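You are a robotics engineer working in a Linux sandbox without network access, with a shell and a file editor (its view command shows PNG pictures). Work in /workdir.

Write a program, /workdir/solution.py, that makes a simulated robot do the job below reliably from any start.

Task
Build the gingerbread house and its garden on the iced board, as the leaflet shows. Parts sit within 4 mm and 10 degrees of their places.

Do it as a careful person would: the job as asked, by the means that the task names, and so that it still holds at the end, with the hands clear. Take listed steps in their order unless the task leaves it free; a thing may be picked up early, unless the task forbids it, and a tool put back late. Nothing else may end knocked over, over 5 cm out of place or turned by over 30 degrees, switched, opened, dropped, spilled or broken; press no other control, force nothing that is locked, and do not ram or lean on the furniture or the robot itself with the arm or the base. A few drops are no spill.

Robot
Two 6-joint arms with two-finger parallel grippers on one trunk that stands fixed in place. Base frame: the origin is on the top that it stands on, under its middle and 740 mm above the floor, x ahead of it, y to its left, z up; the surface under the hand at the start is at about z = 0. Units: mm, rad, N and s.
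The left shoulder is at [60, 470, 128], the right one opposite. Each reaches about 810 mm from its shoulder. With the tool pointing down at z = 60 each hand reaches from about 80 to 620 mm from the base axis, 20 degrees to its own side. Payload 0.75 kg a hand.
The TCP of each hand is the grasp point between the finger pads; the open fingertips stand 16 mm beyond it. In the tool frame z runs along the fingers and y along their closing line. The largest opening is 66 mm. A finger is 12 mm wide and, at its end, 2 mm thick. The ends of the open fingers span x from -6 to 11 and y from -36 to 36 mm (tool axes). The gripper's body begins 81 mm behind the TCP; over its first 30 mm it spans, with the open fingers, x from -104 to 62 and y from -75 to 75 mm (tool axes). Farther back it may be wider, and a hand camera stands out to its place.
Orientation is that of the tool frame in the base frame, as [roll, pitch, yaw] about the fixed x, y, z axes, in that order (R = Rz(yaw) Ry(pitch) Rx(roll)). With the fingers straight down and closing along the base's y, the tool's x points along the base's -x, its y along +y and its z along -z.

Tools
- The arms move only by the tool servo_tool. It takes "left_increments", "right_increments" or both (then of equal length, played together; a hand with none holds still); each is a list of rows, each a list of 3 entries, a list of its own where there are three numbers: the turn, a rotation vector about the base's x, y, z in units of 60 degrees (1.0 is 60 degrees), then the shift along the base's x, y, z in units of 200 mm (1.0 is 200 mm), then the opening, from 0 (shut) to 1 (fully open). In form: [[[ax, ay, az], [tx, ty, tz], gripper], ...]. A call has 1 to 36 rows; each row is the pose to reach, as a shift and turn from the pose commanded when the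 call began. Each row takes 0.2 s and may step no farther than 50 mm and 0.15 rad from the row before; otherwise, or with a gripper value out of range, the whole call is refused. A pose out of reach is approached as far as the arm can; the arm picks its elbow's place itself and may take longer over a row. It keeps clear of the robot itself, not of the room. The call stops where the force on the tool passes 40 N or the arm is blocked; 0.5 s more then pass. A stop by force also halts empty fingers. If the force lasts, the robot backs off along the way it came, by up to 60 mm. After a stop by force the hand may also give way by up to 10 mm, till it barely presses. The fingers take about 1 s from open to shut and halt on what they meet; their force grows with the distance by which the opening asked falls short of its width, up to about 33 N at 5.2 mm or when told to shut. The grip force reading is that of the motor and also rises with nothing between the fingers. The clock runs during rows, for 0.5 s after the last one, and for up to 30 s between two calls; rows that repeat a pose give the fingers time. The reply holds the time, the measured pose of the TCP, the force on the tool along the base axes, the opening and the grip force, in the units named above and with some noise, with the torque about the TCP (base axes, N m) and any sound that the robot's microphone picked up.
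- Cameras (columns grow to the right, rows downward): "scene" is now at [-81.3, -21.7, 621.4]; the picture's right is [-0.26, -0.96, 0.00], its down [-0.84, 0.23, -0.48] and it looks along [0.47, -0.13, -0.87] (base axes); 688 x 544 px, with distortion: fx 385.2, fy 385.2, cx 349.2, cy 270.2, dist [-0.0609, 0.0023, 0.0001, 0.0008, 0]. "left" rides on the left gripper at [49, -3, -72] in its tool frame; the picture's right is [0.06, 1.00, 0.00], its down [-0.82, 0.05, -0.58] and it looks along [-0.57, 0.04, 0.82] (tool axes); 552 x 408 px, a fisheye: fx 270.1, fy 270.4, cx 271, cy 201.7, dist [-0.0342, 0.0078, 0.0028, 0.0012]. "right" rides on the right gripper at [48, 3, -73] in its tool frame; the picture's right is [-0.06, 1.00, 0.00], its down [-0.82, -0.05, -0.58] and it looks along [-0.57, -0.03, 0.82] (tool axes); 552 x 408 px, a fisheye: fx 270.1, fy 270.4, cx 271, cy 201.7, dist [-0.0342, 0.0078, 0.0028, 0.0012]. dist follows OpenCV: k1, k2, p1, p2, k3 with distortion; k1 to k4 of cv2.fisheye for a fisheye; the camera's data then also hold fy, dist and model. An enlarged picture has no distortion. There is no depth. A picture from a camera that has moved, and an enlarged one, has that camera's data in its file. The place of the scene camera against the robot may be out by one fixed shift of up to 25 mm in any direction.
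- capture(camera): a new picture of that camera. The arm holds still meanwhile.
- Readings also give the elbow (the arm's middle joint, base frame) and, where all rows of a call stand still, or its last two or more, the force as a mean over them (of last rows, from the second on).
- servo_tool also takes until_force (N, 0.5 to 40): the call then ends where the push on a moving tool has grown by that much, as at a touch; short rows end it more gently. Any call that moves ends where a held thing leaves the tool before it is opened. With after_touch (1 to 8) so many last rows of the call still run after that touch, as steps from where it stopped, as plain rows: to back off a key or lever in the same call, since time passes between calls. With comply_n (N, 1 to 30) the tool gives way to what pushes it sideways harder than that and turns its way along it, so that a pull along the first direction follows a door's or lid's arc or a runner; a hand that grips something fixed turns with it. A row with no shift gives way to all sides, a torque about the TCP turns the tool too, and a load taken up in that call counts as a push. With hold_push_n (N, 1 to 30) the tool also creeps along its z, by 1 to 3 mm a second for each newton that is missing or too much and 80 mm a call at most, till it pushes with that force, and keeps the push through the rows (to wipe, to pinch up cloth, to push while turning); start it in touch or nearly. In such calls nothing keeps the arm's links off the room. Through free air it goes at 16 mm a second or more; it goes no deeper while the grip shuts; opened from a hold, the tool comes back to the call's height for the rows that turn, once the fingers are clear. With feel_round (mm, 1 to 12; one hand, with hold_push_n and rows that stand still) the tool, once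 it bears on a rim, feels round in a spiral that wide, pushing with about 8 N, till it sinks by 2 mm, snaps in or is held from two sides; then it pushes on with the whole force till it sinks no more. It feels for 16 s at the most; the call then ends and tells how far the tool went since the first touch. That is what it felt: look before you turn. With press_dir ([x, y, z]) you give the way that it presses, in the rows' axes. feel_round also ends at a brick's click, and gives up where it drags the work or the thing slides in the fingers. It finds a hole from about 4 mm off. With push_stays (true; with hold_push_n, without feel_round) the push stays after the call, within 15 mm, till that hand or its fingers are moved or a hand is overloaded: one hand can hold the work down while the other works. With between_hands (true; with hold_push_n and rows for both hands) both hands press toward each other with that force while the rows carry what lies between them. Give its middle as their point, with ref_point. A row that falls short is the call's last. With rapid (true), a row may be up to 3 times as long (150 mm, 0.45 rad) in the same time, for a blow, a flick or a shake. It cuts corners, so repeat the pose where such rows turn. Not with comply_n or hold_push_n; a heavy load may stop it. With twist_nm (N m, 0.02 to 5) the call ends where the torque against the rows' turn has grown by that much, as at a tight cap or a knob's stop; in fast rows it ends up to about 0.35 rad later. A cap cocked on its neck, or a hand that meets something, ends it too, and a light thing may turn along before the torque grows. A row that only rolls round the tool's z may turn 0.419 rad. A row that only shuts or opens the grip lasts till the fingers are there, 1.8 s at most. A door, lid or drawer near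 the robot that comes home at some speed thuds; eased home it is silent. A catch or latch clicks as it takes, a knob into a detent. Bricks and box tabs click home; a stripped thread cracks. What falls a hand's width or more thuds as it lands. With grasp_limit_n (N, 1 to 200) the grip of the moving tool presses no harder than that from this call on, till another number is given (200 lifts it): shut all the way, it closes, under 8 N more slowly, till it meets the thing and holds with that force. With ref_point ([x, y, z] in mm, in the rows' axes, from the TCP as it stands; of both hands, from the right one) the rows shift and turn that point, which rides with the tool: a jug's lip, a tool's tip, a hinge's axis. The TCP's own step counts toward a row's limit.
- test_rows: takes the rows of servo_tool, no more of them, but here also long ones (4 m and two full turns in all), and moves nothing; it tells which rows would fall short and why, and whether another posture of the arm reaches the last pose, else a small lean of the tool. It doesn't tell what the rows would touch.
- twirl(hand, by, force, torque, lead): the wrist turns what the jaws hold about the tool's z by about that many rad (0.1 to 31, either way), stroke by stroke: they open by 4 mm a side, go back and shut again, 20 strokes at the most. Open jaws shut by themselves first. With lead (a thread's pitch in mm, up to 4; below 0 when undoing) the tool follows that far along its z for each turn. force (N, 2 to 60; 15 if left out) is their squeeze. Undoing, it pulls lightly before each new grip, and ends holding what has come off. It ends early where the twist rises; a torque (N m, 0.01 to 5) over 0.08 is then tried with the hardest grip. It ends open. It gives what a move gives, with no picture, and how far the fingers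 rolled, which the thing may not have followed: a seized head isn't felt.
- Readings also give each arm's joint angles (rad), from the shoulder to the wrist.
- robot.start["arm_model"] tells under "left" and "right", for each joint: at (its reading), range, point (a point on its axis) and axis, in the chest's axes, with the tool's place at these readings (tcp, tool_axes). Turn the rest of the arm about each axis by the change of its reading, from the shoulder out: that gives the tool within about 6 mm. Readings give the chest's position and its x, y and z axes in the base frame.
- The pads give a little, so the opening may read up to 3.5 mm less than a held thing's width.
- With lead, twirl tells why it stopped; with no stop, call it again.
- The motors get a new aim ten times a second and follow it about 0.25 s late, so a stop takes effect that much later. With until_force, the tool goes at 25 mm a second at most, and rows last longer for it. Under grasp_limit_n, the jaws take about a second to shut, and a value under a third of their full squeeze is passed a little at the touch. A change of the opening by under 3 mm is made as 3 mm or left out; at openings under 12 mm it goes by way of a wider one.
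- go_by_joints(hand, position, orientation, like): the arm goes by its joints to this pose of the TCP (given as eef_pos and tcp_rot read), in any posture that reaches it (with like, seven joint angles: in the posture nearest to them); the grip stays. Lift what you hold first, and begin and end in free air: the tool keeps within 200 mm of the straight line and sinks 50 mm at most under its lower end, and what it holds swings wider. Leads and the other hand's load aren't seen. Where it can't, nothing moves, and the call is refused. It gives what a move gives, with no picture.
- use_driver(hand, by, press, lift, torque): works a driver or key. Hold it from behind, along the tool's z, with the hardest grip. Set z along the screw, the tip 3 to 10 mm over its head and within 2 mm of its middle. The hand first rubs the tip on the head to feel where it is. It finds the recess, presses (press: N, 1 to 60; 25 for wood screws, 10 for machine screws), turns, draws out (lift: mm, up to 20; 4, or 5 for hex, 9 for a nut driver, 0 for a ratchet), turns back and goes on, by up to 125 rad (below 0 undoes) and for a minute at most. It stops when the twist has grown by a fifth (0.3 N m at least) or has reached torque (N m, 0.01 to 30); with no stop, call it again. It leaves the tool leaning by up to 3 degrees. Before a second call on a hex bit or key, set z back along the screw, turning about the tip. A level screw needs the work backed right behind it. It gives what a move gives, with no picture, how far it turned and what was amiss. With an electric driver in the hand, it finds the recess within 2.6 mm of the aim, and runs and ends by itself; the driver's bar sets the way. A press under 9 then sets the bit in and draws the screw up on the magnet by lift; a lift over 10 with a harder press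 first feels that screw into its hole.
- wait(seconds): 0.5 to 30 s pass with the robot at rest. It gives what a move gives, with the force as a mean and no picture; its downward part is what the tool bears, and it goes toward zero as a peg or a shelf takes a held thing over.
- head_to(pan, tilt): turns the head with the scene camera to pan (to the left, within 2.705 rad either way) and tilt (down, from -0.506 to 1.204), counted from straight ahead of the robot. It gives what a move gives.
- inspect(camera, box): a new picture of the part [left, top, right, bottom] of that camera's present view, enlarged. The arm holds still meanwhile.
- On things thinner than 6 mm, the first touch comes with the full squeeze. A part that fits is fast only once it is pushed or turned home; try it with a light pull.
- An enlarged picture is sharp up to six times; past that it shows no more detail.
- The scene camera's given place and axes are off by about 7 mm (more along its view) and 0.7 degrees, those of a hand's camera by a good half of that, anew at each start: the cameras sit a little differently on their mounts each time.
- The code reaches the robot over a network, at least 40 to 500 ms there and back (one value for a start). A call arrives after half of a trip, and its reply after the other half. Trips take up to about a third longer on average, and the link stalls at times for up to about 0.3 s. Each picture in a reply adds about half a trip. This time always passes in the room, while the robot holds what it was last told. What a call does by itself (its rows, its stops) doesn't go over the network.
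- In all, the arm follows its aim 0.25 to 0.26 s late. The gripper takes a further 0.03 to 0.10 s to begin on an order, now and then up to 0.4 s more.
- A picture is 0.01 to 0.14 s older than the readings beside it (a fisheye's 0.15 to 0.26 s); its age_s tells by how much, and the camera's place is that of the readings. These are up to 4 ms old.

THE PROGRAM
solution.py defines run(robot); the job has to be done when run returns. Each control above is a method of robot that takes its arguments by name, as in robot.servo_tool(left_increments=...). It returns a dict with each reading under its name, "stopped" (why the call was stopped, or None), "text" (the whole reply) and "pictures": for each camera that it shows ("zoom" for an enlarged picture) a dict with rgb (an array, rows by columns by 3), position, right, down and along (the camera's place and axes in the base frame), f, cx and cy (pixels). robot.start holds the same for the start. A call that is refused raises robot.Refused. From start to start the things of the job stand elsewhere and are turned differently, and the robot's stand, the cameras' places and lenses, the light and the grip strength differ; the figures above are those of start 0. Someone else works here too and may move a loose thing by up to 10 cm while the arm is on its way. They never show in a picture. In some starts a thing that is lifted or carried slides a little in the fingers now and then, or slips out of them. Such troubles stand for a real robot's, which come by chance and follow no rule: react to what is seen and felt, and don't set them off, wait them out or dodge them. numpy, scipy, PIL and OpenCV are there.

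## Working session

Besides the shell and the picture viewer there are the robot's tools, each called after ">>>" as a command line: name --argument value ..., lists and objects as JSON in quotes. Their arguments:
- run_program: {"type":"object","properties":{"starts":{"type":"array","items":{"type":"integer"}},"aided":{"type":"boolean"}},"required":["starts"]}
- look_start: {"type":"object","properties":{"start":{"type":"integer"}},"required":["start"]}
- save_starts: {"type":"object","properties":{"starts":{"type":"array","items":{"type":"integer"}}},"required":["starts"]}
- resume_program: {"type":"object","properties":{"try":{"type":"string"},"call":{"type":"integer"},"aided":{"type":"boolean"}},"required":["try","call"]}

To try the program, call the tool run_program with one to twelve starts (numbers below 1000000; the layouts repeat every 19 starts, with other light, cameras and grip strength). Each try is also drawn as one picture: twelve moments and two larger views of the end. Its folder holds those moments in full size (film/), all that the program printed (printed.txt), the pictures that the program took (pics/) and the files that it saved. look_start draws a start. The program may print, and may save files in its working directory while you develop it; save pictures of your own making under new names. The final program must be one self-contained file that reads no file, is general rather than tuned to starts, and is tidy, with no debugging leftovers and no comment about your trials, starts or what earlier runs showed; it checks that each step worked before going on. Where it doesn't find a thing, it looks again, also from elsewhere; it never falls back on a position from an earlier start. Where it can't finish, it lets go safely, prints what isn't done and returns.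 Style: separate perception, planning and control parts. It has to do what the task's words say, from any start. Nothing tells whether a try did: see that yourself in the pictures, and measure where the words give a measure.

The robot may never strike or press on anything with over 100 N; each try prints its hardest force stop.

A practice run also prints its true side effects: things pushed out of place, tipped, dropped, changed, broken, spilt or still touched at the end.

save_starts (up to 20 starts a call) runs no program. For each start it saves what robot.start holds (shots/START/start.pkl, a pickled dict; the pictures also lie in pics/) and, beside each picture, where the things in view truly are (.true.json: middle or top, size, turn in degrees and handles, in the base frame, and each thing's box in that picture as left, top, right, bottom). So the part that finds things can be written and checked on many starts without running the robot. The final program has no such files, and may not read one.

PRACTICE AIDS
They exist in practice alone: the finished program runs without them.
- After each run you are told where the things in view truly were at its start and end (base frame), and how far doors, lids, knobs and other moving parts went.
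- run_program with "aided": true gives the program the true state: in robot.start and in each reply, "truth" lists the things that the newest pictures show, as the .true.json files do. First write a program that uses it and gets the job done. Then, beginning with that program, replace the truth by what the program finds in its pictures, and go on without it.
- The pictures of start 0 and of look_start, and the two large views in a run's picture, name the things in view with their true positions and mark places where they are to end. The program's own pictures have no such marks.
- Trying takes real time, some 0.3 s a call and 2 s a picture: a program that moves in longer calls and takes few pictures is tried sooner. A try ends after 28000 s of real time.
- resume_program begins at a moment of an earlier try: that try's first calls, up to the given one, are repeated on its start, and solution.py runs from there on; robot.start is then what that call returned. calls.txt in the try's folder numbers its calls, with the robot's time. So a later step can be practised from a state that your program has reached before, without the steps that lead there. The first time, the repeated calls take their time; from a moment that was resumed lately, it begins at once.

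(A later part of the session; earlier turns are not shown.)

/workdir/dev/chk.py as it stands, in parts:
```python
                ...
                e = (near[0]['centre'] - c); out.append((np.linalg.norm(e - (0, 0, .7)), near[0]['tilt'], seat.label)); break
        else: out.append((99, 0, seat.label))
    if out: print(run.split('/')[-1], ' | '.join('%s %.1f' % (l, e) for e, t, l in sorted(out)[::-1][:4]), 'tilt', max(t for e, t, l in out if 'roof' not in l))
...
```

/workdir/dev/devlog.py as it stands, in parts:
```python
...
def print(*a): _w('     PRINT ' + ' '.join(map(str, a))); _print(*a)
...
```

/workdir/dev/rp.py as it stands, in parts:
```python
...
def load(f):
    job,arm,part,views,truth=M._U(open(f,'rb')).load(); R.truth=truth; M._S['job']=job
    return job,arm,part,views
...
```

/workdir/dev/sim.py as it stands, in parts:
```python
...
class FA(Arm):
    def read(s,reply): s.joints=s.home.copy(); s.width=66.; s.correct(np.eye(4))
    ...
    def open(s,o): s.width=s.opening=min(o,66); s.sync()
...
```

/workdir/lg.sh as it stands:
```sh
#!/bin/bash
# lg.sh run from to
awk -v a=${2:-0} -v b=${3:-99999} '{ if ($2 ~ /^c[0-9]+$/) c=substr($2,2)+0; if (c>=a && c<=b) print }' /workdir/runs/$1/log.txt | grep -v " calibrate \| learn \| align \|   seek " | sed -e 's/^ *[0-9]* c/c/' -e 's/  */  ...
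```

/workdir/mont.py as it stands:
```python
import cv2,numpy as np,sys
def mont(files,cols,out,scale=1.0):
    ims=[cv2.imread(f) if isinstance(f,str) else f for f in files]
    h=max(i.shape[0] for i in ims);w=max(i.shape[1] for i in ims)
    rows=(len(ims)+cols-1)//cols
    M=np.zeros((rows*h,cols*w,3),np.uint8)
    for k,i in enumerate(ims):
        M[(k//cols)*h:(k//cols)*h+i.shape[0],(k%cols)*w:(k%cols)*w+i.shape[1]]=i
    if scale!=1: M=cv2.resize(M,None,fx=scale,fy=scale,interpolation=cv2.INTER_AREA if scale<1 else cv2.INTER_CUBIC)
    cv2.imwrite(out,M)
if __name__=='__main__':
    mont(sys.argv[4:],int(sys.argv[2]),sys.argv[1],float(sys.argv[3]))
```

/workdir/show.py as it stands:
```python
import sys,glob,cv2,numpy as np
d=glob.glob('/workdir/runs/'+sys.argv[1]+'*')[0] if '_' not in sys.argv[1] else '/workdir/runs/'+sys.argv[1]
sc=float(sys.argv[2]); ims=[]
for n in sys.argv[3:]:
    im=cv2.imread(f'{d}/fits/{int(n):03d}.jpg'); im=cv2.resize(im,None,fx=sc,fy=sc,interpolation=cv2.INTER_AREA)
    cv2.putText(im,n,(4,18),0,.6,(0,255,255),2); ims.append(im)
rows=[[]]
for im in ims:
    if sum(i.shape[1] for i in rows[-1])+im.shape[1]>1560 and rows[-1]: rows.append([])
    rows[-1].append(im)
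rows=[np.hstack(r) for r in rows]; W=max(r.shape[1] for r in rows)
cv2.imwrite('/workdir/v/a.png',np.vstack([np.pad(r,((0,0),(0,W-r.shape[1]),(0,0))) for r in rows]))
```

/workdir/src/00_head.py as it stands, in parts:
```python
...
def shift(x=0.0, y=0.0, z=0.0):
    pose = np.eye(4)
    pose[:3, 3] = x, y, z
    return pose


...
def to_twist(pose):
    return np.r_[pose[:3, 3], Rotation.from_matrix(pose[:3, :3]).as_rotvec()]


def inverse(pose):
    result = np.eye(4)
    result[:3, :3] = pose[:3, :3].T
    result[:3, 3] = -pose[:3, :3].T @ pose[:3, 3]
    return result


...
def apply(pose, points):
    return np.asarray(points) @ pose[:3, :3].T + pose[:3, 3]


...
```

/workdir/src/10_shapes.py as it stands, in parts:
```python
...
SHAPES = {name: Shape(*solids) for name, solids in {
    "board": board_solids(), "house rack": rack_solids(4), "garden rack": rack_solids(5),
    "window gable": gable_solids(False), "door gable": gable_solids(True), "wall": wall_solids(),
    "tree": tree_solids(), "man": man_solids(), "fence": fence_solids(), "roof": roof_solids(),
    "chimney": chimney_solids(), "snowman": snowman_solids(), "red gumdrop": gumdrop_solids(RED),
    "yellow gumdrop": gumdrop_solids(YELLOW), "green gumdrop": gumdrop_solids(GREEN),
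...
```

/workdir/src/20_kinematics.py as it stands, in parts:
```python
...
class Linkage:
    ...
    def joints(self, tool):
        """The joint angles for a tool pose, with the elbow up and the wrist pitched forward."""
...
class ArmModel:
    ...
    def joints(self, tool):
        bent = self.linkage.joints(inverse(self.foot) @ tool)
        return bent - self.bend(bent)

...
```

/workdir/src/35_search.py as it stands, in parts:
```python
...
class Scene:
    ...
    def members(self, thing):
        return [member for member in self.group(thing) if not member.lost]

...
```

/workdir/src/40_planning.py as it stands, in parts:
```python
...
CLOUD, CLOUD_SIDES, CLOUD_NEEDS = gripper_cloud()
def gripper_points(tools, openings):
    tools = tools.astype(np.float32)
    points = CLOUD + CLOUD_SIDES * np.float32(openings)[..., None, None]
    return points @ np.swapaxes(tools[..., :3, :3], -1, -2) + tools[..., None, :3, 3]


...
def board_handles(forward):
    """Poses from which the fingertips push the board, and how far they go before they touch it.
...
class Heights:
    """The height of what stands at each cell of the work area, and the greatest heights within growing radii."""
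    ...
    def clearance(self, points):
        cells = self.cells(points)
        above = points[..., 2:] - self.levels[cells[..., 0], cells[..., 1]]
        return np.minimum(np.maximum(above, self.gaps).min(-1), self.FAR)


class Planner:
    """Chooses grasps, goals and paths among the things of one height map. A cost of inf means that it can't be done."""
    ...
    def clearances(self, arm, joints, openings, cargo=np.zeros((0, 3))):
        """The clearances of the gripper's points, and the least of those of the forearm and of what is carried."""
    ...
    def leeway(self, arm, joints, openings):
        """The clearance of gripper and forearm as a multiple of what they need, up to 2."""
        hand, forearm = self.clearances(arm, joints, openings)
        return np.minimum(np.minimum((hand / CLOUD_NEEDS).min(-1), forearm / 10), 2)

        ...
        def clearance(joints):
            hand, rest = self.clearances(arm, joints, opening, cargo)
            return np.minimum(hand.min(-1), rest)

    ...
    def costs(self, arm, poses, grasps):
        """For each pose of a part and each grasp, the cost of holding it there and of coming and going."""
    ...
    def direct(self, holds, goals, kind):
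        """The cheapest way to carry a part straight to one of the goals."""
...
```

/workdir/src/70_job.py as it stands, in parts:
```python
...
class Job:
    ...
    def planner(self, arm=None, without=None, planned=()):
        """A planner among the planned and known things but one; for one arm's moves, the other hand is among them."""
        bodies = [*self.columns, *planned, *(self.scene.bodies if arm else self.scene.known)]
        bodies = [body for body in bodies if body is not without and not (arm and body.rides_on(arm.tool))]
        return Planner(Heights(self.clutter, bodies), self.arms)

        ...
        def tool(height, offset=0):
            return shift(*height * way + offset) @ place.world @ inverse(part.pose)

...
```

```bash
cd /workdir; cat src/20_kinematics.py src/30_vision.py
```

```text
# ======================================================================================================================
# The arm's kinematics. Joints: waist, shoulder, elbow, forearm roll, wrist pitch, wrist roll.
# ======================================================================================================================

UPPER_ARM, FOREARM, TOOL = np.array([59.55, 0.0, 300.0]), 300.0, 199.85
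JOINT_LOW = np.array([-1.33, -1.7, 0.50, -2.9, 0.25, -2.95])
JOINT_HIGH = np.array([1.13, 1.15, 3.0, 2.9, 2.1, 2.95])
TOOL_DOWN = turn(y=np.pi)


def about(axis, angles):
    """Rotation matrices about y (axis 1) or z (axis 2)."""
    i, j = (axis + 1) % 3, (axis + 2) % 3
    matrices = np.zeros((*np.shape(angles), 3, 3))
    matrices[..., axis, axis] = 1
    matrices[..., i, i] = matrices[..., j, j] = np.cos(angles)
    matrices[..., j, i] = np.sin(angles)
    matrices[..., i, j] = -np.sin(angles)
    return matrices


class Linkage:
    """The nominal arm. Its methods take one set of joint angles or one pose, or an array of them."""

    def __init__(self, shoulder):
        self.shoulder, self.low, self.high = np.array(shoulder, float), JOINT_LOW.copy(), JOINT_HIGH.copy()
        if self.shoulder[1] < 0:
            self.low[0], self.high[0] = -JOINT_HIGH[0], -JOINT_LOW[0]

    def room(self, joints):
        """How far the joint that is nearest to a limit is from it; below zero the pose is out of reach."""
        return np.minimum(joints - self.low, self.high - joints).min(-1)

    def links(self, joints):
        """The joints' axes, the elbow, the wrist and the tool's pose."""
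        waist = about(2, joints[..., 0])
        upper = waist @ about(1, joints[..., 1])
        fore = upper @ about(1, joints[..., 2])
        rolled = fore @ about(2, joints[..., 3])
        tool = np.zeros((*joints.shape[:-1], 4, 4))
        tool[..., :3, :3] = rolled @ about(1, joints[..., 4]) @ about(2, joints[..., 5])
        elbow = self.shoulder + upper @ UPPER_ARM
        wrist = elbow + FOREARM * fore[..., 2]
        tool[..., :3, 3], tool[..., 3, 3] = wrist + TOOL * tool[..., :3, 2], 1
        axes = np.stack([waist[..., 2], upper[..., 1], fore[..., 1], fore[..., 2], rolled[..., 1], tool[..., :3, 2]], -2)
        return axes, elbow, wrist, tool

    def tool(self, joints):
        return self.links(joints)[3]

    def jacobian(self, joints):
        """The tool's twist, in its own axes, for each joint's turn."""
        axes, elbow, wrist, tool = self.links(joints)
        levers = tool[:3, 3] - np.array([self.shoulder, self.shoulder, elbow, wrist, wrist, wrist])
        return np.c_[np.cross(axes, levers) @ tool[:3, :3], axes @ tool[:3, :3]].T

    def loads(self, joints):
        """The weight that each joint bears, as a share of the most that it can come to."""
        axes, elbow, wrist, tool = self.links(joints)
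        hand = 0.85 * (70 * tool[..., :3, 2] - 8 * tool[..., :3, 0])
        fore = hand + 1.275 * (wrist - elbow)
        whole = fore + 2.23 * (elbow - self.shoulder)
        moments = np.stack([whole, whole, fore, hand, hand, hand], -2)
        return (moments[..., 0] * axes[..., 1] - moments[..., 1] * axes[..., 0]) / [1, 1100, 440, 60, 60, 60]

    def joints(self, tool):
        """The joint angles for a tool pose, with the elbow up and the wrist pitched forward."""
        reach = tool[..., :3, 3] - TOOL * tool[..., :3, 2] - self.shoulder
        upper, lean = np.linalg.norm(UPPER_ARM), np.arctan2(UPPER_ARM[0], UPPER_ARM[2])
        bend = np.arccos(np.clip(((reach ** 2).sum(-1) - upper ** 2 - FOREARM ** 2) / (2 * upper * FOREARM), -1, 1))
        waist = np.arctan2(reach[..., 1], reach[..., 0])
        shoulder = (np.arctan2(np.hypot(reach[..., 0], reach[..., 1]), reach[..., 2]) - lean
                    - np.arctan2(FOREARM * np.sin(bend), upper + FOREARM * np.cos(bend)))
        rest = about(1, -shoulder - bend - lean) @ about(2, -waist) @ tool[..., :3, :3]
        return np.stack([waist, shoulder, bend + lean, np.arctan2(rest[..., 1, 2], rest[..., 0, 2]),
                         np.arccos(np.clip(rest[..., 2, 2], -1, 1)), np.arctan2(rest[..., 2, 1], -rest[..., 2, 0])], -1)

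    def raised(self, joints, heights):
        """The joint angles with the tool higher by each height, drawn in or tilted where the joints' limits ask it."""
        tool, farthest = self.tool(joints), 590.0
        reach = tool[:3, 3] - TOOL * tool[:3, 2] - self.shoulder
        outward = np.hypot(*reach[:2])
        possible = np.sqrt(np.maximum(max(farthest, np.linalg.norm(reach)) ** 2 - (reach[2] + heights) ** 2, 0))
        steps = np.c_[np.outer(np.minimum(possible / outward - 1, 0), reach[:2]), heights]
        raised = self.joints(np.array([shift(*step) for step in steps]) @ tool)
        raised[:, 5] = np.unwrap(raised[:, 5])
        return np.clip(raised, np.minimum(self.low + 0.02, joints), np.maximum(self.high - 0.02, joints))


class ArmModel:
    """Where the tool truly is at given readings: the nominal arm, with errors that are learnt from pictures.

    The errors are the joints' offsets, their sag under load, and a twist of the arm's foot about the shoulder.
    """

    DOUBTS = np.r_[[2.5 * DEG] * 6, [0.4 * DEG] * 5, 1.2 * DEG, 30, 30, 2, 0.6 * DEG, 0.6 * DEG, 3 * DEG]
    SIGHTING_NOISE = spread(0.3, 0.12)

    def __init__(self, shoulder):
        self.linkage, self.sightings = Linkage(shoulder), []
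        self.errors, self.covariance = np.zeros(18), np.diag(self.DOUBTS ** 2)

    @property
    def foot(self):
        return shift(*self.linkage.shoulder) @ from_twist(self.errors[12:]) @ shift(*-self.linkage.shoulder)

    def bend(self, joints):
        return self.errors[:6] + self.errors[6:12] * self.linkage.loads(joints)

    def tool(self, joints):
        return self.foot @ self.linkage.tool(joints + self.bend(joints))

    def joints(self, tool):
        bent = self.linkage.joints(inverse(self.foot) @ tool)
        return bent - self.bend(bent)

    def slopes(self, joints):
        jacobian = self.linkage.jacobian(joints + self.bend(joints))
        reach = shift(*-self.linkage.shoulder) @ self.linkage.tool(joints)
        return np.c_[jacobian, jacobian * self.linkage.loads(joints), carry_twist(reach)]

    def doubt(self, joints):
        slopes = self.slopes(joints)
        return slopes @ self.covariance @ slopes.T + self.SIGHTING_NOISE

    def learn(self, joints, tool, doubt):
        """Take in that the tool was seen at this pose."""
        self.sightings.append((joints, tool, np.linalg.inv(doubt + self.SIGHTING_NOISE)))
        for _ in range(4):
            weight = np.diag(self.DOUBTS ** -2)
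            pull = -weight @ self.errors
            for joints, tool, sureness in self.sightings:
                slopes, error = self.slopes(joints), between(self.tool(joints), tool)
                weight = weight + slopes.T @ sureness @ slopes
                pull = pull + slopes.T @ sureness @ error
            self.covariance = np.linalg.inv(weight)
            self.errors = self.errors + self.covariance @ pull


# ======================================================================================================================
# Perception: fitting the shapes to the edges in pictures
# ======================================================================================================================

# The look of each colour: log(red / green), log(blue / green) and darkness. Glossy sweets pale towards their rims.
LOOKS = np.array([[0, 0, 0], [-0.16, 0.10, 0], [0.50, -0.56, 0], [0.20, -0.33, 0], [1.12, 0.09, 0],
                  [0.17, -1.44, 0], [-0.78, -0.55, 0], [0, 0.03, 0.6], [0.75, 0.13, 0], [0, 0, 0]], np.float32)
LOOK_SLACK = np.array([0.2, 0.13, 0.27, 0.2, 0.45, 0.5, 0.42, 0.25, 0.42, 0.2], np.float32)
PALEST = np.array([1, 1, 1, 1, 0.35, 0.3, 0.4, 1, 1, 1], np.float32)


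class Frame:
    """A pose relative to a parent frame, with the covariance of its error and the shape that rides on it."""

    def __init__(self, pose, doubt=None, shape=None, parent=None):
        self.pose, self.doubt, self.shape, self.parent = pose, doubt, shape, parent

    @property
    def world(self):
        return self.pose if self.parent is None else self.parent.world @ self.pose

    def rides_on(self, frame):
        return self is frame or (self.parent is not None and self.parent.rides_on(frame))

    def move(self, motion):
        """Apply a motion that is given in the world's axes."""
        self.pose = self.pose @ inverse(self.world) @ motion @ self.world

    def attach(self, parent):
        self.pose, self.parent = self.world if parent is None else inverse(parent.world) @ self.world, parent


def chroma(rgb):
    logs = np.log(rgb.astype(np.float32) + 6)
    return logs[..., ::2] - logs[..., 1:2]


def colour_cast(rgb):
    """The chroma of the pale, nearly grey things that fill most of a wide picture."""
    tints = chroma(rgb)
    return np.median(tints[(rgb.max(2) > 90) & (np.abs(tints).max(2) < 0.3)], axis=0)


class View:
    """An undistorted picture and the frame of the camera that took it. The camera doesn't see its own mount."""

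    def __init__(self, picture, camera, cast, mount=None):
        self.camera, self.mount = camera, mount
        self.f, self.middle = picture["f"], np.array([picture["cx"], picture["cy"]])
        self.rgb = picture["rgb"].astype(np.float32)
        self.size = np.array(self.rgb.shape[1::-1])
        smooth = cv2.GaussianBlur(self.rgb, (0, 0), 0.7)
        tints, value = chroma(smooth) - cast, smooth.max(2)
        pale = np.clip(1.8 - np.linalg.norm(tints, axis=2) / 0.25, 0, 1)
        dark = np.clip((0.52 - value / max(np.percentile(value, 92), 130)) / 0.2, 0, 1) * pale
        self.looks = np.dstack([tints, dark * LOOKS[BLACK, 2], np.log(value + 6)]).astype(np.float32)

    def project(self, points):
        """The pixels and depths of points of the world."""
        local = apply(inverse(self.camera.world), points)
        return self.middle + self.f * local[..., :2] / np.maximum(local[..., 2:], 1), local[..., 2]

    def rays(self, pixels):
        flat = (np.asarray(pixels, float) - self.middle) / self.f
        return unit(np.concatenate([flat, np.ones_like(flat[..., :1])], -1)) @ self.camera.world[:3, :3].T

    def on_level(self, pixels, height):
        eye, rays = self.camera.world[:3, 3], self.rays(pixels)
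        return eye + rays * (height - eye[2]) / np.minimum(rays[..., 2:], -1e-3)

    def holds(self, pixels, margin=4):
        return ((pixels > margin) & (pixels < self.size - 1 - margin)).all(-1)

    def is_dark(self, pixels):
        columns, rows = np.clip(pixels.round(), 0, self.size - 1).astype(int).T
        return self.looks[rows, columns, 2] > 0.4 * LOOKS[BLACK, 2]

    def likeness(self, colour):
        return likeness(self.looks, colour)


def saturation(looks, colours):
    """The share of the colours' full looks that comes nearest to the looks, as far as the colours can pale."""
    full = LOOKS[colours]
    return np.clip((looks[..., :3] * full).sum(-1) / ((full ** 2).sum(-1) + 1e-6), PALEST[colours], 1)[..., None]


def likeness(looks, colours):
    share = saturation(looks, colours)
    misses = (looks[..., :3] - share * LOOKS[colours]) / (0.2 + 0.8 * share)
    return np.exp(-((misses ** 2).sum(-1) / LOOK_SLACK[colours] ** 2) ** 2 / 2)


def pick_up(image, pixels):
    """The image's values at pixels given as rows by columns by 2."""
    return cv2.remap(image, pixels.astype(np.float32), None, cv2.INTER_LINEAR, borderMode=cv2.BORDER_REPLICATE)


Outline = namedtuple("Outline", "view body edges shares points normals inside outside")


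def first_hits(view, pixels, bodies):
    """The depth and colour of what the model shows at these pixels."""
    eye, rays = view.camera.world[:3, 3], view.rays(pixels)
    depths, colours = np.full(len(rays), np.inf), np.full(len(rays), MARBLE)
    for body in bodies:
        back = inverse(body.world)
        own_eye, own_rays = apply(back, eye), rays @ back[:3, :3].T
        offset = body.shape.centre - own_eye
        near = np.flatnonzero(offset @ offset - np.maximum(own_rays @ offset, 0) ** 2 < body.shape.radius ** 2)
        if len(near) and body is not view.mount:
            depth, colour = body.shape.cast(own_eye, own_rays[near])
            closer = depth < depths[near]
            depths[near[closer]], colours[near[closer]] = depth[closer], colour[closer]
    return depths, colours


def silhouette(view, body, spacing):
    """Evenly spaced points on the silhouettes of a body's solids, with their outward normals in the picture."""
    shape, pose, camera = body.shape, body.world, view.camera.world
    eye = apply(inverse(pose), camera[:3, 3])
    facing = shape.edge_faces @ np.r_[eye, 1]
    edges = np.flatnonzero(facing[:, 0] * facing[:, 1] < 0)
    ends = np.stack([shape.along_edges(edges, shape.edge_span[edges, k]) for k in (0, 1)], 1)
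    pixels, depths = view.project(apply(pose, ends))
    lengths = np.linalg.norm(pixels[:, 0] - pixels[:, 1], axis=1) * ((depths > 15).all(1) & view.holds(pixels).any(1))
    totals = np.cumsum(lengths)
    marks = np.arange(spacing / 2, lengths.sum(), spacing)
    chosen = np.minimum(np.searchsorted(totals, marks), len(edges) - 1)
    edges, ends, part = edges[chosen], ends[chosen], (totals[chosen] - marks) / lengths[chosen]
    shares = shape.edge_span[edges, 0] * part + shape.edge_span[edges, 1] * (1 - part)
    planes = np.cross(ends[:, 0] - eye, ends[:, 1] - eye)
    planes *= np.sign(((eye - shape.centres[shape.edge_solid[edges]]) * planes).sum(1))[:, None]
    normals = unit(planes @ (camera[:3, :3].T @ pose[:3, :3])[:2].T)
    return Outline(view, body, edges, shares, shape.along_edges(edges, shares), normals,
                   shape.colours[shape.edge_solid[edges]], np.full(len(edges), MARBLE))


def narrow(outline, chosen):
    return Outline(outline.view, outline.body, *(values[chosen] for values in outline[2:]))


def outlines(view, targets, bodies, most=260):
    """For each target, the points of its outline that should show as a change of colour in the view."""
    found = []
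    for body in targets:
        outline = silhouette(view, body, 4.0)
        if len(outline.edges) > 4 * most:
            outline = silhouette(view, body, len(outline.edges) / most)
        points = apply(body.world, outline.points)
        pixels = view.project(points)[0]
        ranges = np.linalg.norm(points - view.camera.world[:3, 3], axis=1)
        probes = pixels + np.array([-1.0, 1.0, 2.5, -2.5])[:, None, None] * outline.normals
        depths, colours = (values.reshape(4, -1) for values in first_hits(view, probes.reshape(-1, 2), bodies))
        covered = view.is_dark(pixels - 4 * outline.normals) & view.is_dark(pixels + 4 * outline.normals)
        slack = 2 + 12 * ranges / view.f
        shows = (view.holds(pixels) & (colours[0] == outline.inside) & (colours[1] != outline.inside)
                 & (colours[1] == colours[2]) & (colours[0] == colours[3]) & (depths[1] > ranges - slack)
                 & (colours[1] != BLACK) & ~covered)
        found.append(narrow(outline._replace(outside=colours[1]), shows))
    return found


def edge_scores(outline, inner, outer):
    """How well the looks on the two sides of candidate places match the outline's colours, from 0 to 1."""
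    inside, outside = outline.inside[:, None], outline.outside[:, None]
    contrast = saturation(inner, inside) * LOOKS[inside] - LOOKS[outside]
    change = inner - outer
    step = np.where(contrast.any(-1), (change[..., :3] * contrast).sum(-1) / ((contrast ** 2).sum(-1) + 1e-9),
                    change[..., 3] / 0.3).clip(0, 1.2)
    return step * likeness(inner, inside) * np.maximum(likeness(outer, outside), 0.6)


def find_edges(outline, reach):
    """Search along each normal. Gives the pixels of the edges and how sure each is."""
    view, count = outline.view, len(outline.edges)
    pixels = view.project(apply(outline.body.world, outline.points))[0]
    steps, lines = np.arange(-reach, reach + 1), np.arange(-reach - 5, reach + 6)[:, None] * outline.normals[:, None]
    looks = pick_up(view.looks, pixels[:, None] + lines)
    near, far = (looks[:, 3:-7], looks[:, 7:-3]), (looks[:, :-10], looks[:, 10:])
    sharpness = np.linalg.norm(near[0] - near[1], axis=2) / (np.linalg.norm(far[0] - far[1], axis=2) + 0.01)
    scores = np.maximum(edge_scores(outline, *near), 0.8 * edge_scores(outline, *far) * sharpness.clip(0, 1))
    best = (scores * (1 - 0.35 * (steps / reach) ** 2)).argmax(1)
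    sureness, offsets = scores[np.arange(count), best], steps[best].astype(float)
    faint = np.isin(outline.inside, (WHITE, BLUE)) & np.isin(outline.outside, (WHITE, BLUE))
    for _ in range(2):
        across = offsets[:, None] + np.linspace(-2, 2, 9)
        rgb = pick_up(view.rgb, pixels[:, None] + across[..., None] * outline.normals[:, None])
        rgb[faint] *= 100 / (rgb[faint].mean(-1, keepdims=True) + 1)
        change = rgb[:, :1] - rgb[:, -1:]
        share = np.clip(((rgb - rgb[:, -1:]) * change).sum(-1) / ((change ** 2).sum(-1) + 1), 0, 1)
        offsets += (share.sum(1) - 0.5) / 2 - 2
    found = pixels + offsets[:, None] * outline.normals
    return found, np.where((sureness > 0.25) & view.holds(found), np.minimum(sureness / 0.6, 1), 0)


def magnification(outline):
    """The pixels per mm at an outline's points."""
    return outline.view.f / outline.view.project(apply(outline.body.world, outline.points))[1]


def misfit(outline, found, free):
    """The distances in pixels from the outline to the found edges, and their slopes by the free frames' twists."""
    view = outline.view
    points = apply(outline.body.world, outline.points)
    pixels, depths = view.project(points)
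    pull = np.c_[view.f * outline.normals, -((pixels - view.middle) * outline.normals).sum(1)] / depths[:, None]
    pull = pull @ view.camera.world[:3, :3].T
    slopes = np.zeros((len(points), 6 * len(free)))
    for index, frame in enumerate(free):
        sign = outline.body.rides_on(frame) - view.camera.rides_on(frame)
        if sign:
            pose = frame.world
            slopes[:, 6 * index:6 * index + 6] = sign * np.c_[pull @ pose[:3, :3],
                                                              np.cross(points - pose[:3, 3], pull) @ pose[:3, :3]]
    return ((found - pixels) * outline.normals).sum(1), slopes


class Fit:
    """Moves the free frames so that the targets' outlines meet the edges in the views.

    sights pairs each view with its targets, and bodies lists all that can hide them or lie behind them.
    The frames' poses and doubts at the outset are the prior. Each outline may seem a little swollen or shrunk.
    """

    EDGE_NOISE = 1.5

    def __init__(self, free, sights, bodies):
        self.free, self.sights, self.bodies = free, sights, bodies
        self.priors = [(frame.pose, frame.doubt) for frame in free]
        self.weight, self.matches, self.swellings = None, [], {}

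    def outlines(self):
        found = [outline for view, targets in self.sights for outline in outlines(view, targets, self.bodies)]
        return [outline for outline in found if len(outline.edges)]

    def departure(self):
        return np.concatenate([between(pose, frame.pose) for frame, (pose, _) in zip(self.free, self.priors)])

    def step(self, scale):
        self.weight = np.linalg.inv(block_diag(*(frame.doubt for frame in self.free)))
        pull, means = -self.weight @ self.departure(), {}
        for outline, found, sureness in self.matches:
            errors, slopes = misfit(outline, found, self.free)
            weights = sureness / (1 + ((errors - self.swellings.get(outline[:2], 0)) / scale) ** 2) ** 2
            weights /= max(self.EDGE_NOISE, scale) ** 2
            shares = weights / (weights.sum() + max(0.8, 0.3 * magnification(outline).mean()) ** -2)
            means[outline[:2]] = shares @ errors, shares @ slopes
            weighted = (slopes - shares @ slopes) * weights[:, None]
            self.weight += weighted.T @ slopes
            pull += weighted.T @ errors
        twists = np.linalg.solve(self.weight, pull)
        self.swellings = {key: error - slopes @ twists for key, (error, slopes) in means.items()}
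        for frame, twist in zip(self.free, twists.reshape(-1, 6)):
            frame.pose = frame.pose @ from_twist(twist)

    def scan(self, pivot, spans):
        """Move the first free frame to the best match on a grid of twists of the pivot, within three given spans."""
        frame, axes = self.free[0], np.flatnonzero(spans)
        shares = np.stack(np.meshgrid(*(np.linspace(-1, 1, count) for count in (19, 19, 11)), indexing="ij"), -1)
        twists = shares @ (np.eye(6) * spans * np.repeat([1, DEG], 3))[axes]
        turns = Rotation.from_rotvec(twists[..., 3:].reshape(-1, 3)).as_matrix().reshape(*shares.shape, 3)
        totals = np.zeros(shares.shape[:3])
        for outline in self.outlines():
            stride = len(outline.edges) // 130 + 1
            outline, view = narrow(outline, slice(None, None, stride)), outline.view
            points = apply(inverse(pivot) @ outline.body.world, outline.points) @ turns.swapaxes(-1, -2)
            pixels = view.project(apply(pivot, points + twists[..., None, :3]))[0]
            gap = max(np.abs((np.diff(pixels, axis=axis) * outline.normals).sum(-1)).mean() for axis in range(3))
            pixels, across = pixels.reshape(totals.size, -1, 2).swapaxes(0, 1), max(gap, 2) * outline.normals[:, None]
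            scores = edge_scores(outline, pick_up(view.looks, pixels - across), pick_up(view.looks, pixels + across))
            totals += stride * scores.sum(0).reshape(totals.shape)
        best = twists.reshape(-1, 6)[(totals * (1 - 0.05 * (shares ** 2).sum(-1))).argmax()]
        motion = pivot @ from_twist(best) @ inverse(pivot)
        frame.move(inverse(motion) if self.sights[0][0].camera.rides_on(frame) else motion)
        carry = carry_twist(inverse(pivot) @ frame.world)
        frame.doubt = frame.doubt + carry @ spread(spans[:3], spans[3:]) @ carry.T / 4
        return self

    def seek(self, pivot, spans, leans=(0,), margin=14):
        """Fit from where the frames are, and from scans that begin at these turns about the pivot's y.

        The result of a scan has to be better than the first by a margin of outline points.
        """
        results, frame = [], self.free[0]
        for lean in (None, *leans):
            self.undo()
            if lean is not None:
                frame.move(pivot @ turn(y=lean * DEG) @ inverse(pivot))
                self.scan(pivot, spans)
            self.refine()
            met, sought = np.sum([self.support(target, view) for view, targets in self.sights for target in targets], 0)
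            score = 2 * met - sought - (lean is not None) * (margin + 0.05 * met)
            results.append((score, [frame.pose for frame in self.free], self.weight, self.matches, self.swellings))
        LOG("    seek", [round(result[0]) for result in results])
        _, poses, self.weight, self.matches, self.swellings = max(results, key=lambda result: result[0])
        for frame, pose in zip(self.free, poses):
            frame.pose = pose
        return self

    def refine(self, reaches=(12, 8, 5, 3)):
        for reach in reaches:
            found = self.outlines()
            for _ in range(2):
                self.matches = [(outline, *find_edges(outline, reach)) for outline in found]
                for scale in (reach, reach / 2):
                    self.step(scale)
        return self

    def support(self, body, view=None):
        """How many of a body's outline points met an edge, and how many were looked for."""
        met = sought = 0
        for outline, found, sureness in self.matches:
            if outline.body is body and view in (None, outline.view):
                slack = np.maximum(1.5, 0.5 * magnification(outline))
                errors = misfit(outline, found, [])[0] - np.clip(self.swellings.get(outline[:2], 0), -slack, slack)
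                met += int(((np.abs(errors) < slack) & (sureness > 0)).sum())
                sought += len(found)
        return met, sought

    def accept(self):
        covariance = np.linalg.inv(self.weight)
        for index, frame in enumerate(self.free):
            frame.doubt = covariance[6 * index:6 * index + 6, 6 * index:6 * index + 6]

    def undo(self):
        self.swellings = {}
        for frame, (pose, doubt) in zip(self.free, self.priors):
            frame.pose, frame.doubt = pose, doubt
```

```bash
cd /workdir; sed -i "s/        else: out.append((99, 0, seat.label))/        else: out += [(99, 0, seat.label)] * ('yellow' not in seat.name and 'green' not in seat.name)/" dev/chk.py; python dev/chk.py '023_*'; ls runs | awk -F_ '{print $1}' | uniq -c | tr '\n' ' '; echo; grep -l "" runs/*/log.txt | wc -l; grep "PRINT" runs/0{0,1,23}*/log.txt | grep -i "slipped\|is to be seen\|seen in the fingers" | cut -c1-130 | uniq -c | head -40
```

```text
023_start40 left roof 3.9 | snowman 1.4 | man 1.3 | right tree 1.3 tilt 0
023_start47 right red gumdrop 2.1 | snowman 1.9 | chimney 1.8 | right wall 1.6 tilt 0
023_start48 left tree 2.6 | right roof 1.9 | left wall 1.9 | chimney 1.3 tilt 0
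023_start49 left roof 1.8 | man 1.8 | door gable 1.5 | right wall 1.4 tilt 1
023_start50 left roof 2.5 | left wall 1.8 | right fence 1.7 | snowman 1.6 tilt 0
023_start51 chimney 2.0 | snowman 1.7 | right roof 1.6 | door gable 1.2 tilt 0
023_start52 left wall 2.1 | right roof 1.8 | window gable 1.6 | left roof 1.4 tilt 0
023_start53 snowman 2.0 | right fence 1.6 | left fence 1.5 | left wall 1.4 tilt 0
023_start54 right red gumdrop 1.6 | right fence 1.5 | snowman 1.5 | man 1.4 tilt 1
023_start55 right tree 2.8 | left tree 2.8 | right red gumdrop 2.3 | right fence 2.3 tilt 0
      1 002       1 003       1 004       1 005       1 006       2 007       1 008      10 009       9 010       1 011       1 012       3 013       4 014       1 015       1 016       4 017       6 018      10 019       1 020       8 021       1 022      10 023 
48
      1 runs/012_start4/log.txt:     PRINT left wall: the wall isn't seen in the fingers
      1 runs/013_start0/log.txt:     PRINT left wall: the wall isn't seen in the fingers
      6 runs/013_start0/log.txt:     PRINT right wall: the wall isn't seen in the fingers
      6 runs/013_start4/log.txt:     PRINT right wall: the wall isn't seen in the fingers
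      6 runs/013_start7/log.txt:     PRINT right wall: the wall isn't seen in the fingers
      2 runs/014_start0/log.txt:     PRINT left wall: the wall isn't seen in the fingers
      7 runs/014_start0/log.txt:     PRINT right wall: the wall isn't seen in the fingers
      4 runs/014_start1/log.txt:     PRINT right wall: the wall isn't seen in the fingers
      2 runs/014_start4/log.txt:     PRINT left roof: the roof slipped out
      5 runs/014_start4/log.txt:     PRINT left roof: no roof is to be seen
      4 runs/014_start7/log.txt:     PRINT left wall: the wall isn't seen in the fingers
      1 runs/017_start0/log.txt:     PRINT chimney: the chimney isn't seen in the fingers
      7 runs/017_start0/log.txt:     PRINT left red gumdrop: the red gumdrop isn't seen in the fingers
      6 runs/017_start4/log.txt:     PRINT left wall: the wall isn't seen in the fingers
      5 runs/017_start7/log.txt:     PRINT right roof: no roof is to be seen
      1 runs/018_start0/log.txt:     PRINT right red gumdrop: the red gumdrop isn't seen in the fingers
      7 runs/018_start0/log.txt:     PRINT left yellow gumdrop: the yellow gumdrop isn't seen in the fingers
      2 runs/018_start4/log.txt:     PRINT left yellow gumdrop: the yellow gumdrop isn't seen in the fingers
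      9 runs/019_start37/log.txt:     PRINT door gable: no door gable is to be seengrep: runs/00*/log.txt: No such file or directory
```

```bash
cd /workdir; ./lg.sh 023_start40 0 9999 190 | grep "roof\|slide\|step board" | cut -c1-175 | head -50; python - <<'E'
import pickle,numpy as np
f=open('/workdir/runs/023_start40/truth.pkl','rb'); last=None
try:
  while True:
    n,T=pickle.load(f); b=[t for t in T if 'board' in t['name']]; r=[t for t in T if 'roof' in t['name'] and 90<t['centre'][2]<103]
    if b and r:
        k=(b[0]['centre'],b[0]['yaw'],[(t['centre'],t['yaw'],t['tilt']) for t in r])
        if k!=last: print(n,k)
        last=k
except EOFError: pass
E
```

```text
c14 examine roof [80. 129. 0.] 0.96 0.96 #4 885/919
c15 examine roof [415. 238. 0.] 0.97 0.97 #5 865/892
c81 step board
c107 step board
c134 step board
c161 step board
c168 slide 100 0.42 right [0. 69. 32.3 2.2 2.2 -0.]
c284 step left roof
c284 plan roof left seat 0.14 [-0.2 -0. 25.3 -3.1 -0. 0.3] 30
c285 confirm roof True [0.2 -0.1 0. 0. 0. 0.] #94 869/895
c288 locate roof True [-0.8 -0.1 -0. -0. -0. -0.1] corr [0. -0. 0. 0. -0.1 -0.] #95 780/817 ERR [-1.5 -0.3 -0.1] tilt 0/0
c290 gripped roof 16.40 18 [-0.2 0.3 2.6 0.1 -0.1 0.2]
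c296 locate roof True [-0.9 -0.5 -2.7 -1.5 1. 0.9] corr [-0.3 -3.4 1.3 -0.3 -0.1 -0.1] #97 452/563 | 562/609 0/1 13/17 ERR [-1.2 2.5 -2.9] tilt 39/40
c300 locate roof True [-0.2 0. -0.1 -0.1 0.2 0.1] corr [-0.2 -2.5 0.6 -0.5 -0.1 -0.1] #99 475/608 | 535/596 0/0 10/10 ERR [-1.1 2.3 -2.2] tilt 40/41
c302 lowered roof [-0.5 1.3 -0.5 -0.1 0. 0.2]
c303 lowered roof [-0.6 1.1 -0.7 -0.1 0.1 0.1]
c308 locate roof True [-0.2 -0. -0. 0. 0.2 -0.] corr [0.1 0.1 -0.1 0.1 -0.2 0.2] #101 690/730 | 692/721 6/6 43/45 ERR [-0.1 -0.2 -0.] tilt 40/40
c308 placed roof [-0.2 -0. -0. 0. 0.2 -0.]
c313 agreement roof 0.81 inf
c314 confirm roof True [-0.1 0.2 -0.1 -0. 0. 0.] #105 760/808
c314 step right roof
c314 plan roof right seat 0.90 [-3.8 -6.6 24.7 -1.2 2. 0.5] 30
c315 confirm roof True [-0. 0.1 -0.1 0. 0. -0.] #106 889/920
c318 locate roof True [0.4 -0.9 0. -0. 0. -0.2] corr [0.7 0.1 0.6 -0.1 -0.1 0.1] #107 644/718 ERR [-0.7 0.2 -0.1] tilt 0/0
c320 gripped roof 17.20 18 [0.8 0.7 1.6 -0.1 -0.3 0.3]
c326 locate roof True [1.3 1.7 -1. 0.2 -0.5 0.3] corr [-0.3 -2. 4. -0. -0.1 -0.] #109 460/540 | 238/275 0/0 3/4 ERR [4.8 3.7 -1.6] tilt 39/39
c330 locate roof True [-0.1 -0.5 -0.1 -0.2 0.3 -0.1] corr [1.1 -1.3 0.2 -0.2 -0.1 -0.] #111 304/384 | 157/198 0/0 0/0 ERR [2.5 -0.1 -0.4] tilt 41/40
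c332 lowered roof [-0.2 0.7 -0.8 -0.1 0. -0.1]
c333 lowered roof [-0.6 0.2 -0.5 -0.1 0.3 -0.1]
c338 locate roof True [0.9 -1. 0.6 0. -0.1 -0.] corr [1.1 -0.5 -0.2 -0.2 -0.2 -0.2] #113 530/572 | 636/679 0/0 0/2 ERR [0.4 0. 0.4] tilt 40/40
c338 placed roof [0.9 -1. 0.6 0. -0.1 -0.]
c341 agreement roof 0.75 inf
c342 confirm roof True [0.1 0.2 -0.1 -0. 0. 0.] #115 735/775
c712 agreement roof 0.74 inf
c713 confirm roof True [0.2 -0.2 -0. 0.1 -0. 0.1] #254 606/649
c713 agreement roof 0.79 inf
c714 confirm roof True [-0. -0.2 -0.1 0.1 -0.1 -0.1] #255 768/795
c722 step board
c729 slide -85 1.62 right [5.5 141.2 18.5 -0.4 -2.9 0.8]
c740 agreement roof 0.74 inf
c741 confirm roof True [-0.1 1.2 -0.1 -0.2 -0.1 0.1] #273 639/669
c741 agreement roof 0.78 inf
c742 confirm roof True [-0.3 -2.7 -0.3 0.2 0. 0.2] #274 772/808
292 ([291.0, -149.0, 11.0], -93.0, [([402.0, 17.0, 102.0], 164.0, 19)])
303 ([291.0, -149.0, 11.0], -93.0, [([342.0, -111.0, 101.0], -94.0, 41)])
304 ([291.0, -149.0, 11.0], -93.0, [([343.0, -112.0, 98.0], -93.0, 40)])
333 ([291.0, -149.0, 11.0], -93.0, [([343.0, -112.0, 98.0], -93.0, 40), ([339.0, -188.0, 100.0], 87.0, 40)])
334 ([291.0, -149.0, 11.0], -93.0, [([343.0, -112.0, 98.0], -93.0, 40), ([338.0, -191.0, 98.0], 87.0, 40)])
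644 ([292.0, -149.0, 11.0], -93.0, [([343.0, -112.0, 98.0], -93.0, 40), ([338.0, -191.0, 98.0], 87.0, 40)])
645 ([292.0, -148.0, 11.0], -93.0, [([343.0, -112.0, 98.0], -93.0, 40), ([338.0, -191.0, 98.0], 87.0, 40)])
728 ([213.0, -144.0, 11.0], -94.0, [([262.0, -107.0, 98.0], -93.0, 40), ([260.0, -187.0, 98.0], 87.0, 40)])
```

```bash
cd /workdir; cat dev/load.py; cat dev/ed.py; ./lg.sh 023_start47 700 9999 170 | grep "slide\|step\|confirm roof\|confirm board\|confirm chim\|settle"; ./lg.sh 023_start40 720 735 170
```

```text
import glob,pickle,json,sys,os,time
sys.path.append('/workdir')
from mont import mont
for _f in sorted(glob.glob('/workdir/src/[0-9]*.py')): exec(compile(open(_f).read(),_f,'exec'),globals())
np.set_printoptions(suppress=True,linewidth=220,precision=2)
def campose(p):
    T=np.eye(4); U,_,V=np.linalg.svd(np.c_[p['right'],p['down'],p['along']]); T[:3,:3]=U@V; T[:3,3]=p['position']; return T
def draw(fit,view,s=1):
    im=cv2.resize(view.rgb[:,:,::-1].astype(np.uint8),None,fx=s,fy=s,interpolation=cv2.INTER_CUBIC)
    for o,found,w in fit.matches:
        if o.view is view:
            px=view.project(apply(o.body.world,o.points))[0]; e=misfit(o,found,[])[0]
            for p,ee,ww in zip(px,e,w):
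                c=(0,255,0) if ww>0 and abs(ee)<1.5 else (0,160,255) if ww>0 else (255,0,255)
                q=(p+.5)*s-.5
                cv2.circle(im,(int(q[0]*8),int(q[1]*8)),8,c,-1,cv2.LINE_AA,3)
    return im
def truthpose(t):
    n=t['name'].replace('gingerbread ','').replace('iced cake ','').replace('sugar ','')
    return n,shift(t['centre'][0],t['centre'][1],t['foot_top_z'][0])@turn(z=t['yaw']*DEG)
def LOG(*a,**k): pass
def sub(f,a,b,n=1):
    f='/workdir/'+f; s=open(f).read(); assert s.count(a)>=1,(f,a); assert n==0 or s.count(a)==n,(f,a,s.count(a)); open(f,'w').write(s.replace(a,b))
def cut(f,a,b,new):
    f='/workdir/'+f; s=open(f).read(); i=s.index(a); j=s.index(b,i) if b else len(s); open(f,'w').write(s[:i]+new+s[j:])
H,SH,KI,VI,SE,PL,EY,CO,JO=('src/%s.py'%n for n in '00_head 10_shapes 20_kinematics 30_vision 35_search 40_planning 55_eye 60_control 70_job'.split())
c701 settle right [-0.8 -0.2 -0.8 -0.1 0.1 -0.2]
c713 confirm board True [-0.1 0.1 0.4 0. -0. 0.] #248 478/500 0/0 0/0 125/149
c720 confirm roof True [0.2 0.2 0.1 0.1 -0.1 0.1] #255 667/709
c721 confirm roof True [0.1 -0. -0.2 0. -0. -0.1] #256 732/770
c722 confirm chimney True [-0. 0.2 -0. 0.2 -0.1 0.] #257 76/81
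c729 step board
c735 settle right [-1. 0.7 1.1 0.2 -0.1 -0.2]
c737 slide -105 2.57 right [21.6 135.3 20.8 1.9 2.4 -0.5]
c741 confirm board True [-10.1 8.5 -0.4 0. -0. -4.2] #266 494/511 0/0 0/0 92/108
c743 confirm board True [0. 0.2 -0.2 -0. -0. -0.] #267 491/503 0/0 0/0 81/101
c750 confirm roof True [0.1 -0.1 0.1 0.2 0.1 -0.1] #274 733/764
c751 confirm roof True [0.1 0.4 -0.2 0.1 -0.1 -0.2] #275 738/773
c752 confirm chimney True [-0.2 0.2 -0. -0.1 -0.2 -0.1] #276 89/92
c720 confirm red gumdrop True [0.3 -0. -0. 0. 0. 0.] #261 29/31
c720 agreement yellow gumdrop 0.83 inf
c721 confirm yellow gumdrop True [0.1 -0.2 -0. 0.1 0.2 0.] #262 46/47
c721 agreement green gumdrop 0.93 inf
c722 confirm green gumdrop True [-0.1 -0.1 0. -0.2 0. -0.] #263 37/41
c722 step board
c726 board [0.1 -0.1 0. 0.1 0. 0.] corr [0.2 0.1 0.2 0.1 -0.1 0.] #264 232/237 | 120/179
c727 settle right [-0.9 0.7 0.8 0.1 -0.1 0.2]
c729 slide -85 1.62 right [5.5 141.2 18.5 -0.4 -2.9 0.8]
c731 agreement board 0.30 inf
c732 confirm board True [-0.9 6.2 -0. -0. 0. -0.8] #265 450/473 0/1 0/0 75/97
c733 agreement board 0.77 inf
c734 confirm board True [-0. 0.1 -0.1 0. 0. -0.] #266 463/480 0/1 0/0 78/100
c734 agreement door gable 0.83 inf
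c735 confirm door gable True [0. -0.2 -0. 0.1 0.1 -0.] #267 131/152
c735 agreement fence 0.51 inf
```

```bash
cd /workdir; sed -n 1,60p dev/sim.py | head -70; cat > dev/ld.py <<'E'
exec(open('/workdir/dev/load.py').read())
class _U(pickle.Unpickler):
    def persistent_load(s, k):
        if k.startswith('class '): return globals()[k[6:]]
        return {'robot': None, 'cv2': cv2, 'fisheye': cv2.fisheye}.get(k) if k in ('robot','cv2','fisheye') else SHAPES[k]
def state(run, call): return _U(open('/workdir/runs/%s/state/%d.pkl' % (run, call), 'rb')).load()
E
cat > dev/t30.py <<'E'
exec(open('/workdir/dev/ld.py').read())
for run,call,d in (('023_start40',722,-85),('023_start47',729,-105)):
    job=state(run,call); board=job.scene.board
    handles,lead=board_handles(False)
    goal,bare=board.pose@shift(y=d),Planner(Heights(job.clutter,job.columns),job.arms)
    holds={arm:handles._replace(costs=handles.costs+bare.costs(arm,goal[None],handles)[0]) for arm in job.arms}
    plan=job.planner().direct(holds,board.pose[None],'push'); arm=plan.arm
    nb=job.planner(without=board)
    for dy in (0,-7,-14,-18):
        t=board.pose@shift(y=dy)@plan.grasp.poses; j=arm.model.joints(t)
        h,f=nb.clearances(arm,j,4.0); print(run,dy,plan.cost,h.min(),CLOUD[h.argmin()],f,nb.leeway(arm,j,4.0))
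    holds={arm:h._replace(costs=h.costs+nb.costs(arm,(board.pose@shift(y=lead))[None],handles)[0]) for arm,h in holds.items()}
    plan=job.planner().direct(holds,board.pose[None],'push'); arm=plan.arm; print(plan.cost, plan.arm and to_twist(plan.grasp.poses))
    if arm:
        j=arm.model.joints(board.pose@shift(y=lead)@plan.grasp.poses); h,f=nb.clearances(arm,j,4.0); print(h.min(),f)
E
python dev/t30.py
```

```text
"""Kinematic run of Job on the surveyed layouts: python sim.py [-v] [dx=..] layout[:errset] ..."""
from rp import *
import time
def errsets():
    f='/tmp/errs.pkl'
    if not os.path.exists(f):
        out=[]
        for d in sorted(glob.glob('/workdir/runs/0[12]*/state')):
            s=sorted(glob.glob(d+'/*.pkl'))
            try: job=M._U(open(s[0],'rb')).load()
            except Exception as e: continue
            e=[a.model.errors for a in job.arms]
            if len(e[0])==18 and not any(np.abs(e[0]-o[0])[:6].max()<0.01 for o in out): out.append(e)
        pickle.dump(out,open(f,'wb'))
    return pickle.load(open(f,'rb'))
class FA(Arm):
    def read(s,reply): s.joints=s.home.copy(); s.width=66.; s.correct(np.eye(4))
    def anchor(s): pass
    def rest(s): pass
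    def sync(s):
        s.correct(s.correction)
        for side,f in zip(SIDES,s.fingers): f.pose=shift(y=side*s.width/2)
    def follow(s,legs,pace,touching=False):
        s.joints=np.array(legs[-1][-1]); s.width=s.opening or s.width; s.sync()
    def open(s,o): s.width=s.opening=min(o,66); s.sync()
    def shut(s,f): s.width=s.opening-2*FINGER_GAP-.5 if s.opening<66 else 57; s.opening=0; s.sync()
M.Arm=FA
class FJ(Job):
    def take_stock(s):
        for arm in sorted(s.arms,key=s.check_cargo)*3:
            if np.abs(arm.joints-arm.home).max()>.05:
                try: s.travel(arm,arm.home)
                except Setback: pass
    def sight(s,*a): return []
    def sight_board(s,*a): return []
    def locate(s,*a,**k): return True
    def wake(s): pass
class Sc(Scene):
    def confirm(s,*a,**k): pass
    def search(s,*a,**k): pass
class RB: start={}
def make(n,k,dx=0):
    import parked
    things,cl=pickle.load(open(f'/tmp/scene{n}.pkl','rb')); cl=cl.astype(np.float32)
    for t in parked.parked(n)['start']['truth']:
        nm,T=parked.truthpose(t)
        if nm in LOOSE_PARTS and not any(a==nm and np.linalg.norm(b[:2,3]-T[:2,3])<20 for a,b in things):
            things.append((nm,T)); cl[np.linalg.norm(Heights.PLACES-T[:2,3],axis=2)<60]=0
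    job=FJ(RB); job.scene=Sc()
    for nm,T in things:
        t=next(t for t in job.scene.things if t.name==nm and t.lost); t.lost=False
        if t.parent is None: t.pose=T
    job.scene.board.pose=shift(dx)@job.scene.board.pose
    class N:
        def clutter(s,p): return cl.copy()
    job.clutter=Heights.of_clutter(N(),job.columns)
    E=errsets()
    for i,a in enumerate(job.arms):
        job.scene.grippers+=[a.hand,*a.fingers]
        a.eye=types.SimpleNamespace(frame=Frame(shift(49,0,-72)@turn(y=-.61)@turn(z=np.pi/2),parent=a.hand))
023_start40 0 1.5174653683096824 2.6316195 [-1.8  1.7 16. ] 21.0 1.1180124282836914
023_start40 -7 1.5174653683096824 2.6357574 [-1.8  1.7 16. ] 21.0 0.9515748620033264
023_start40 -14 1.5174653683096824 2.6398907 [-1.8  1.7 16. ] 21.0 0.9270805716514587
023_start40 -18 1.5174653683096824 2.642251 [-1.8  1.7 16. ] 21.0 0.8759124279022217
2.821139783133522 [  5.54 141.16  18.53  -0.38  -2.9    0.81]
2.6398907 21.0
023_start47 0 2.566610234275953 2.9877682 [ 8.1  1.7 16. ] 21.0 0.8759124279022217
023_start47 -7 2.566610234275953 -3.160408 [-30.   -53.57 -81.  ] 21.0 -0.4613734483718872
023_start47 -14 2.566610234275953 -73.73717 [-12.77 -14.93 -14.  ] 21.0 -21.06776237487793
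023_start47 -18 2.566610234275953 -100.55712 [-3.26 -3.46 12.  ] 21.0 -45.70778274536133
inf None
```

```bash
cd /workdir; cat > dev/t30.py <<'E'
exec(open('/workdir/dev/ld.py').read())
for run,call,d in (('023_start40',722,-85),('023_start47',729,-105)):
    job=state(run,call); board=job.scene.board
    handles,lead=board_handles(False)
    goal,bare=board.pose@shift(y=d),Planner(Heights(job.clutter,job.columns),job.arms)
    holds={arm:handles._replace(costs=handles.costs+bare.costs(arm,goal[None],handles)[0]) for arm in job.arms}
    plan=job.planner().direct(holds,board.pose[None],'push'); arm=plan.arm
    print(plan.grasp.poses.round(2))
    t=board.pose@shift(y=lead)@plan.grasp.poses
    pts=gripper_points(t,4.0)
    for p in job.scene.members(board)[1:]:
        c=p.shape.clearance(apply(inverse(p.world),pts))
        if c.min()<25: print(p.name,apply(inverse(board.pose),p.centre),c.min().round(1),CLOUD[c.argmin()])
    mv=[]; f=open('/workdir/runs/%s/moves.pkl'%run,'rb')
    try:
        while True: mv.append(pickle.load(f))
    except EOFError: pass
    for m in mv:
        if call<m[0]<call+10 and m[1]==arm.side: print(m[0], 'goal',to_twist(inverse(board.pose)@arm.model.tool(m[4])), 'got',to_twist(inverse(board.pose)@arm.model.tool(m[7])))
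E
python dev/t30.py; python show.py 023_start40 0.8 264 274
```

```text
[[ -0.96   0.21  -0.17   5.54]
 [  0.27   0.83  -0.5  141.16]
 [  0.03  -0.52  -0.85  18.53]
 [  0.     0.     0.     1.  ]]
window gable [ 0.5  93.54 64.89] 12.3 [ 10. -75. -81.]
roof [40.5  48.98 97.58] 8.8 [-10. -75. -81.]
roof [-39.35  49.99  97.54] 6.0 [ 10. -75. -81.]
723 goal [  5.55 141.33  49.02  -0.38  -2.9    0.81] got [  4.41 140.65  49.35  -0.38  -2.9    0.81]
727 goal [  5.87 140.99  18.97  -0.38  -2.9    0.81] got [  6.69 140.91  17.91  -0.39  -2.9    0.81]
728 goal [ 5.73 56.16 18.7  -0.38 -2.9   0.81] got [ 6.46 55.79 17.99 -0.38 -2.9   0.82]
729 goal [ 5.74 56.14 48.7  -0.38 -2.9   0.81] got [ 5.89 56.05 49.25 -0.39 -2.9   0.81]
730 goal [333.09  14.08 271.9   -2.26   2.12   0.02] got [332.4   14.44 272.24  -2.26   2.13   0.03]
[[ -0.28   0.95  -0.17  21.58]
 [  0.94   0.23  -0.26 135.3 ]
 [ -0.2   -0.23  -0.95  20.83]
 [  0.     0.     0.     1.  ]]
wall [44.67 49.78 43.19] 20.3 [-24.1  -6.1 -45. ]
window gable [-0.61 93.4  65.3 ] 5.6 [-30.   -53.57 -81.  ]
tree [101.95  49.97  53.24] 25.0 [-104.   22.  -81.]
roof [40.37 50.84 97.57] -1.5 [-30.   -32.14 -81.  ]
roof [-39.52  49.6   97.62] -2.7 [-30.   -53.57 -81.  ]
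chimney [  0.33  47.42 134.64] 17.8 [-67. -22. -81.]
731 goal [ 21.19 135.24  51.17   1.87   2.45  -0.48] got [ 17.97 134.71  53.26   1.87   2.46  -0.48]
735 goal [ 21.42 135.48  21.11   1.87   2.45  -0.49] got [ 22.22 134.44  20.1    1.87   2.46  -0.49]
736 goal [21.52 30.75 21.1   1.88  2.45 -0.49] got [20.84 30.67 21.33  1.87  2.45 -0.49]
737 goal [21.53 30.71 51.1   1.88  2.45 -0.49] got [21.42 31.61 51.14  1.88  2.45 -0.48]
```

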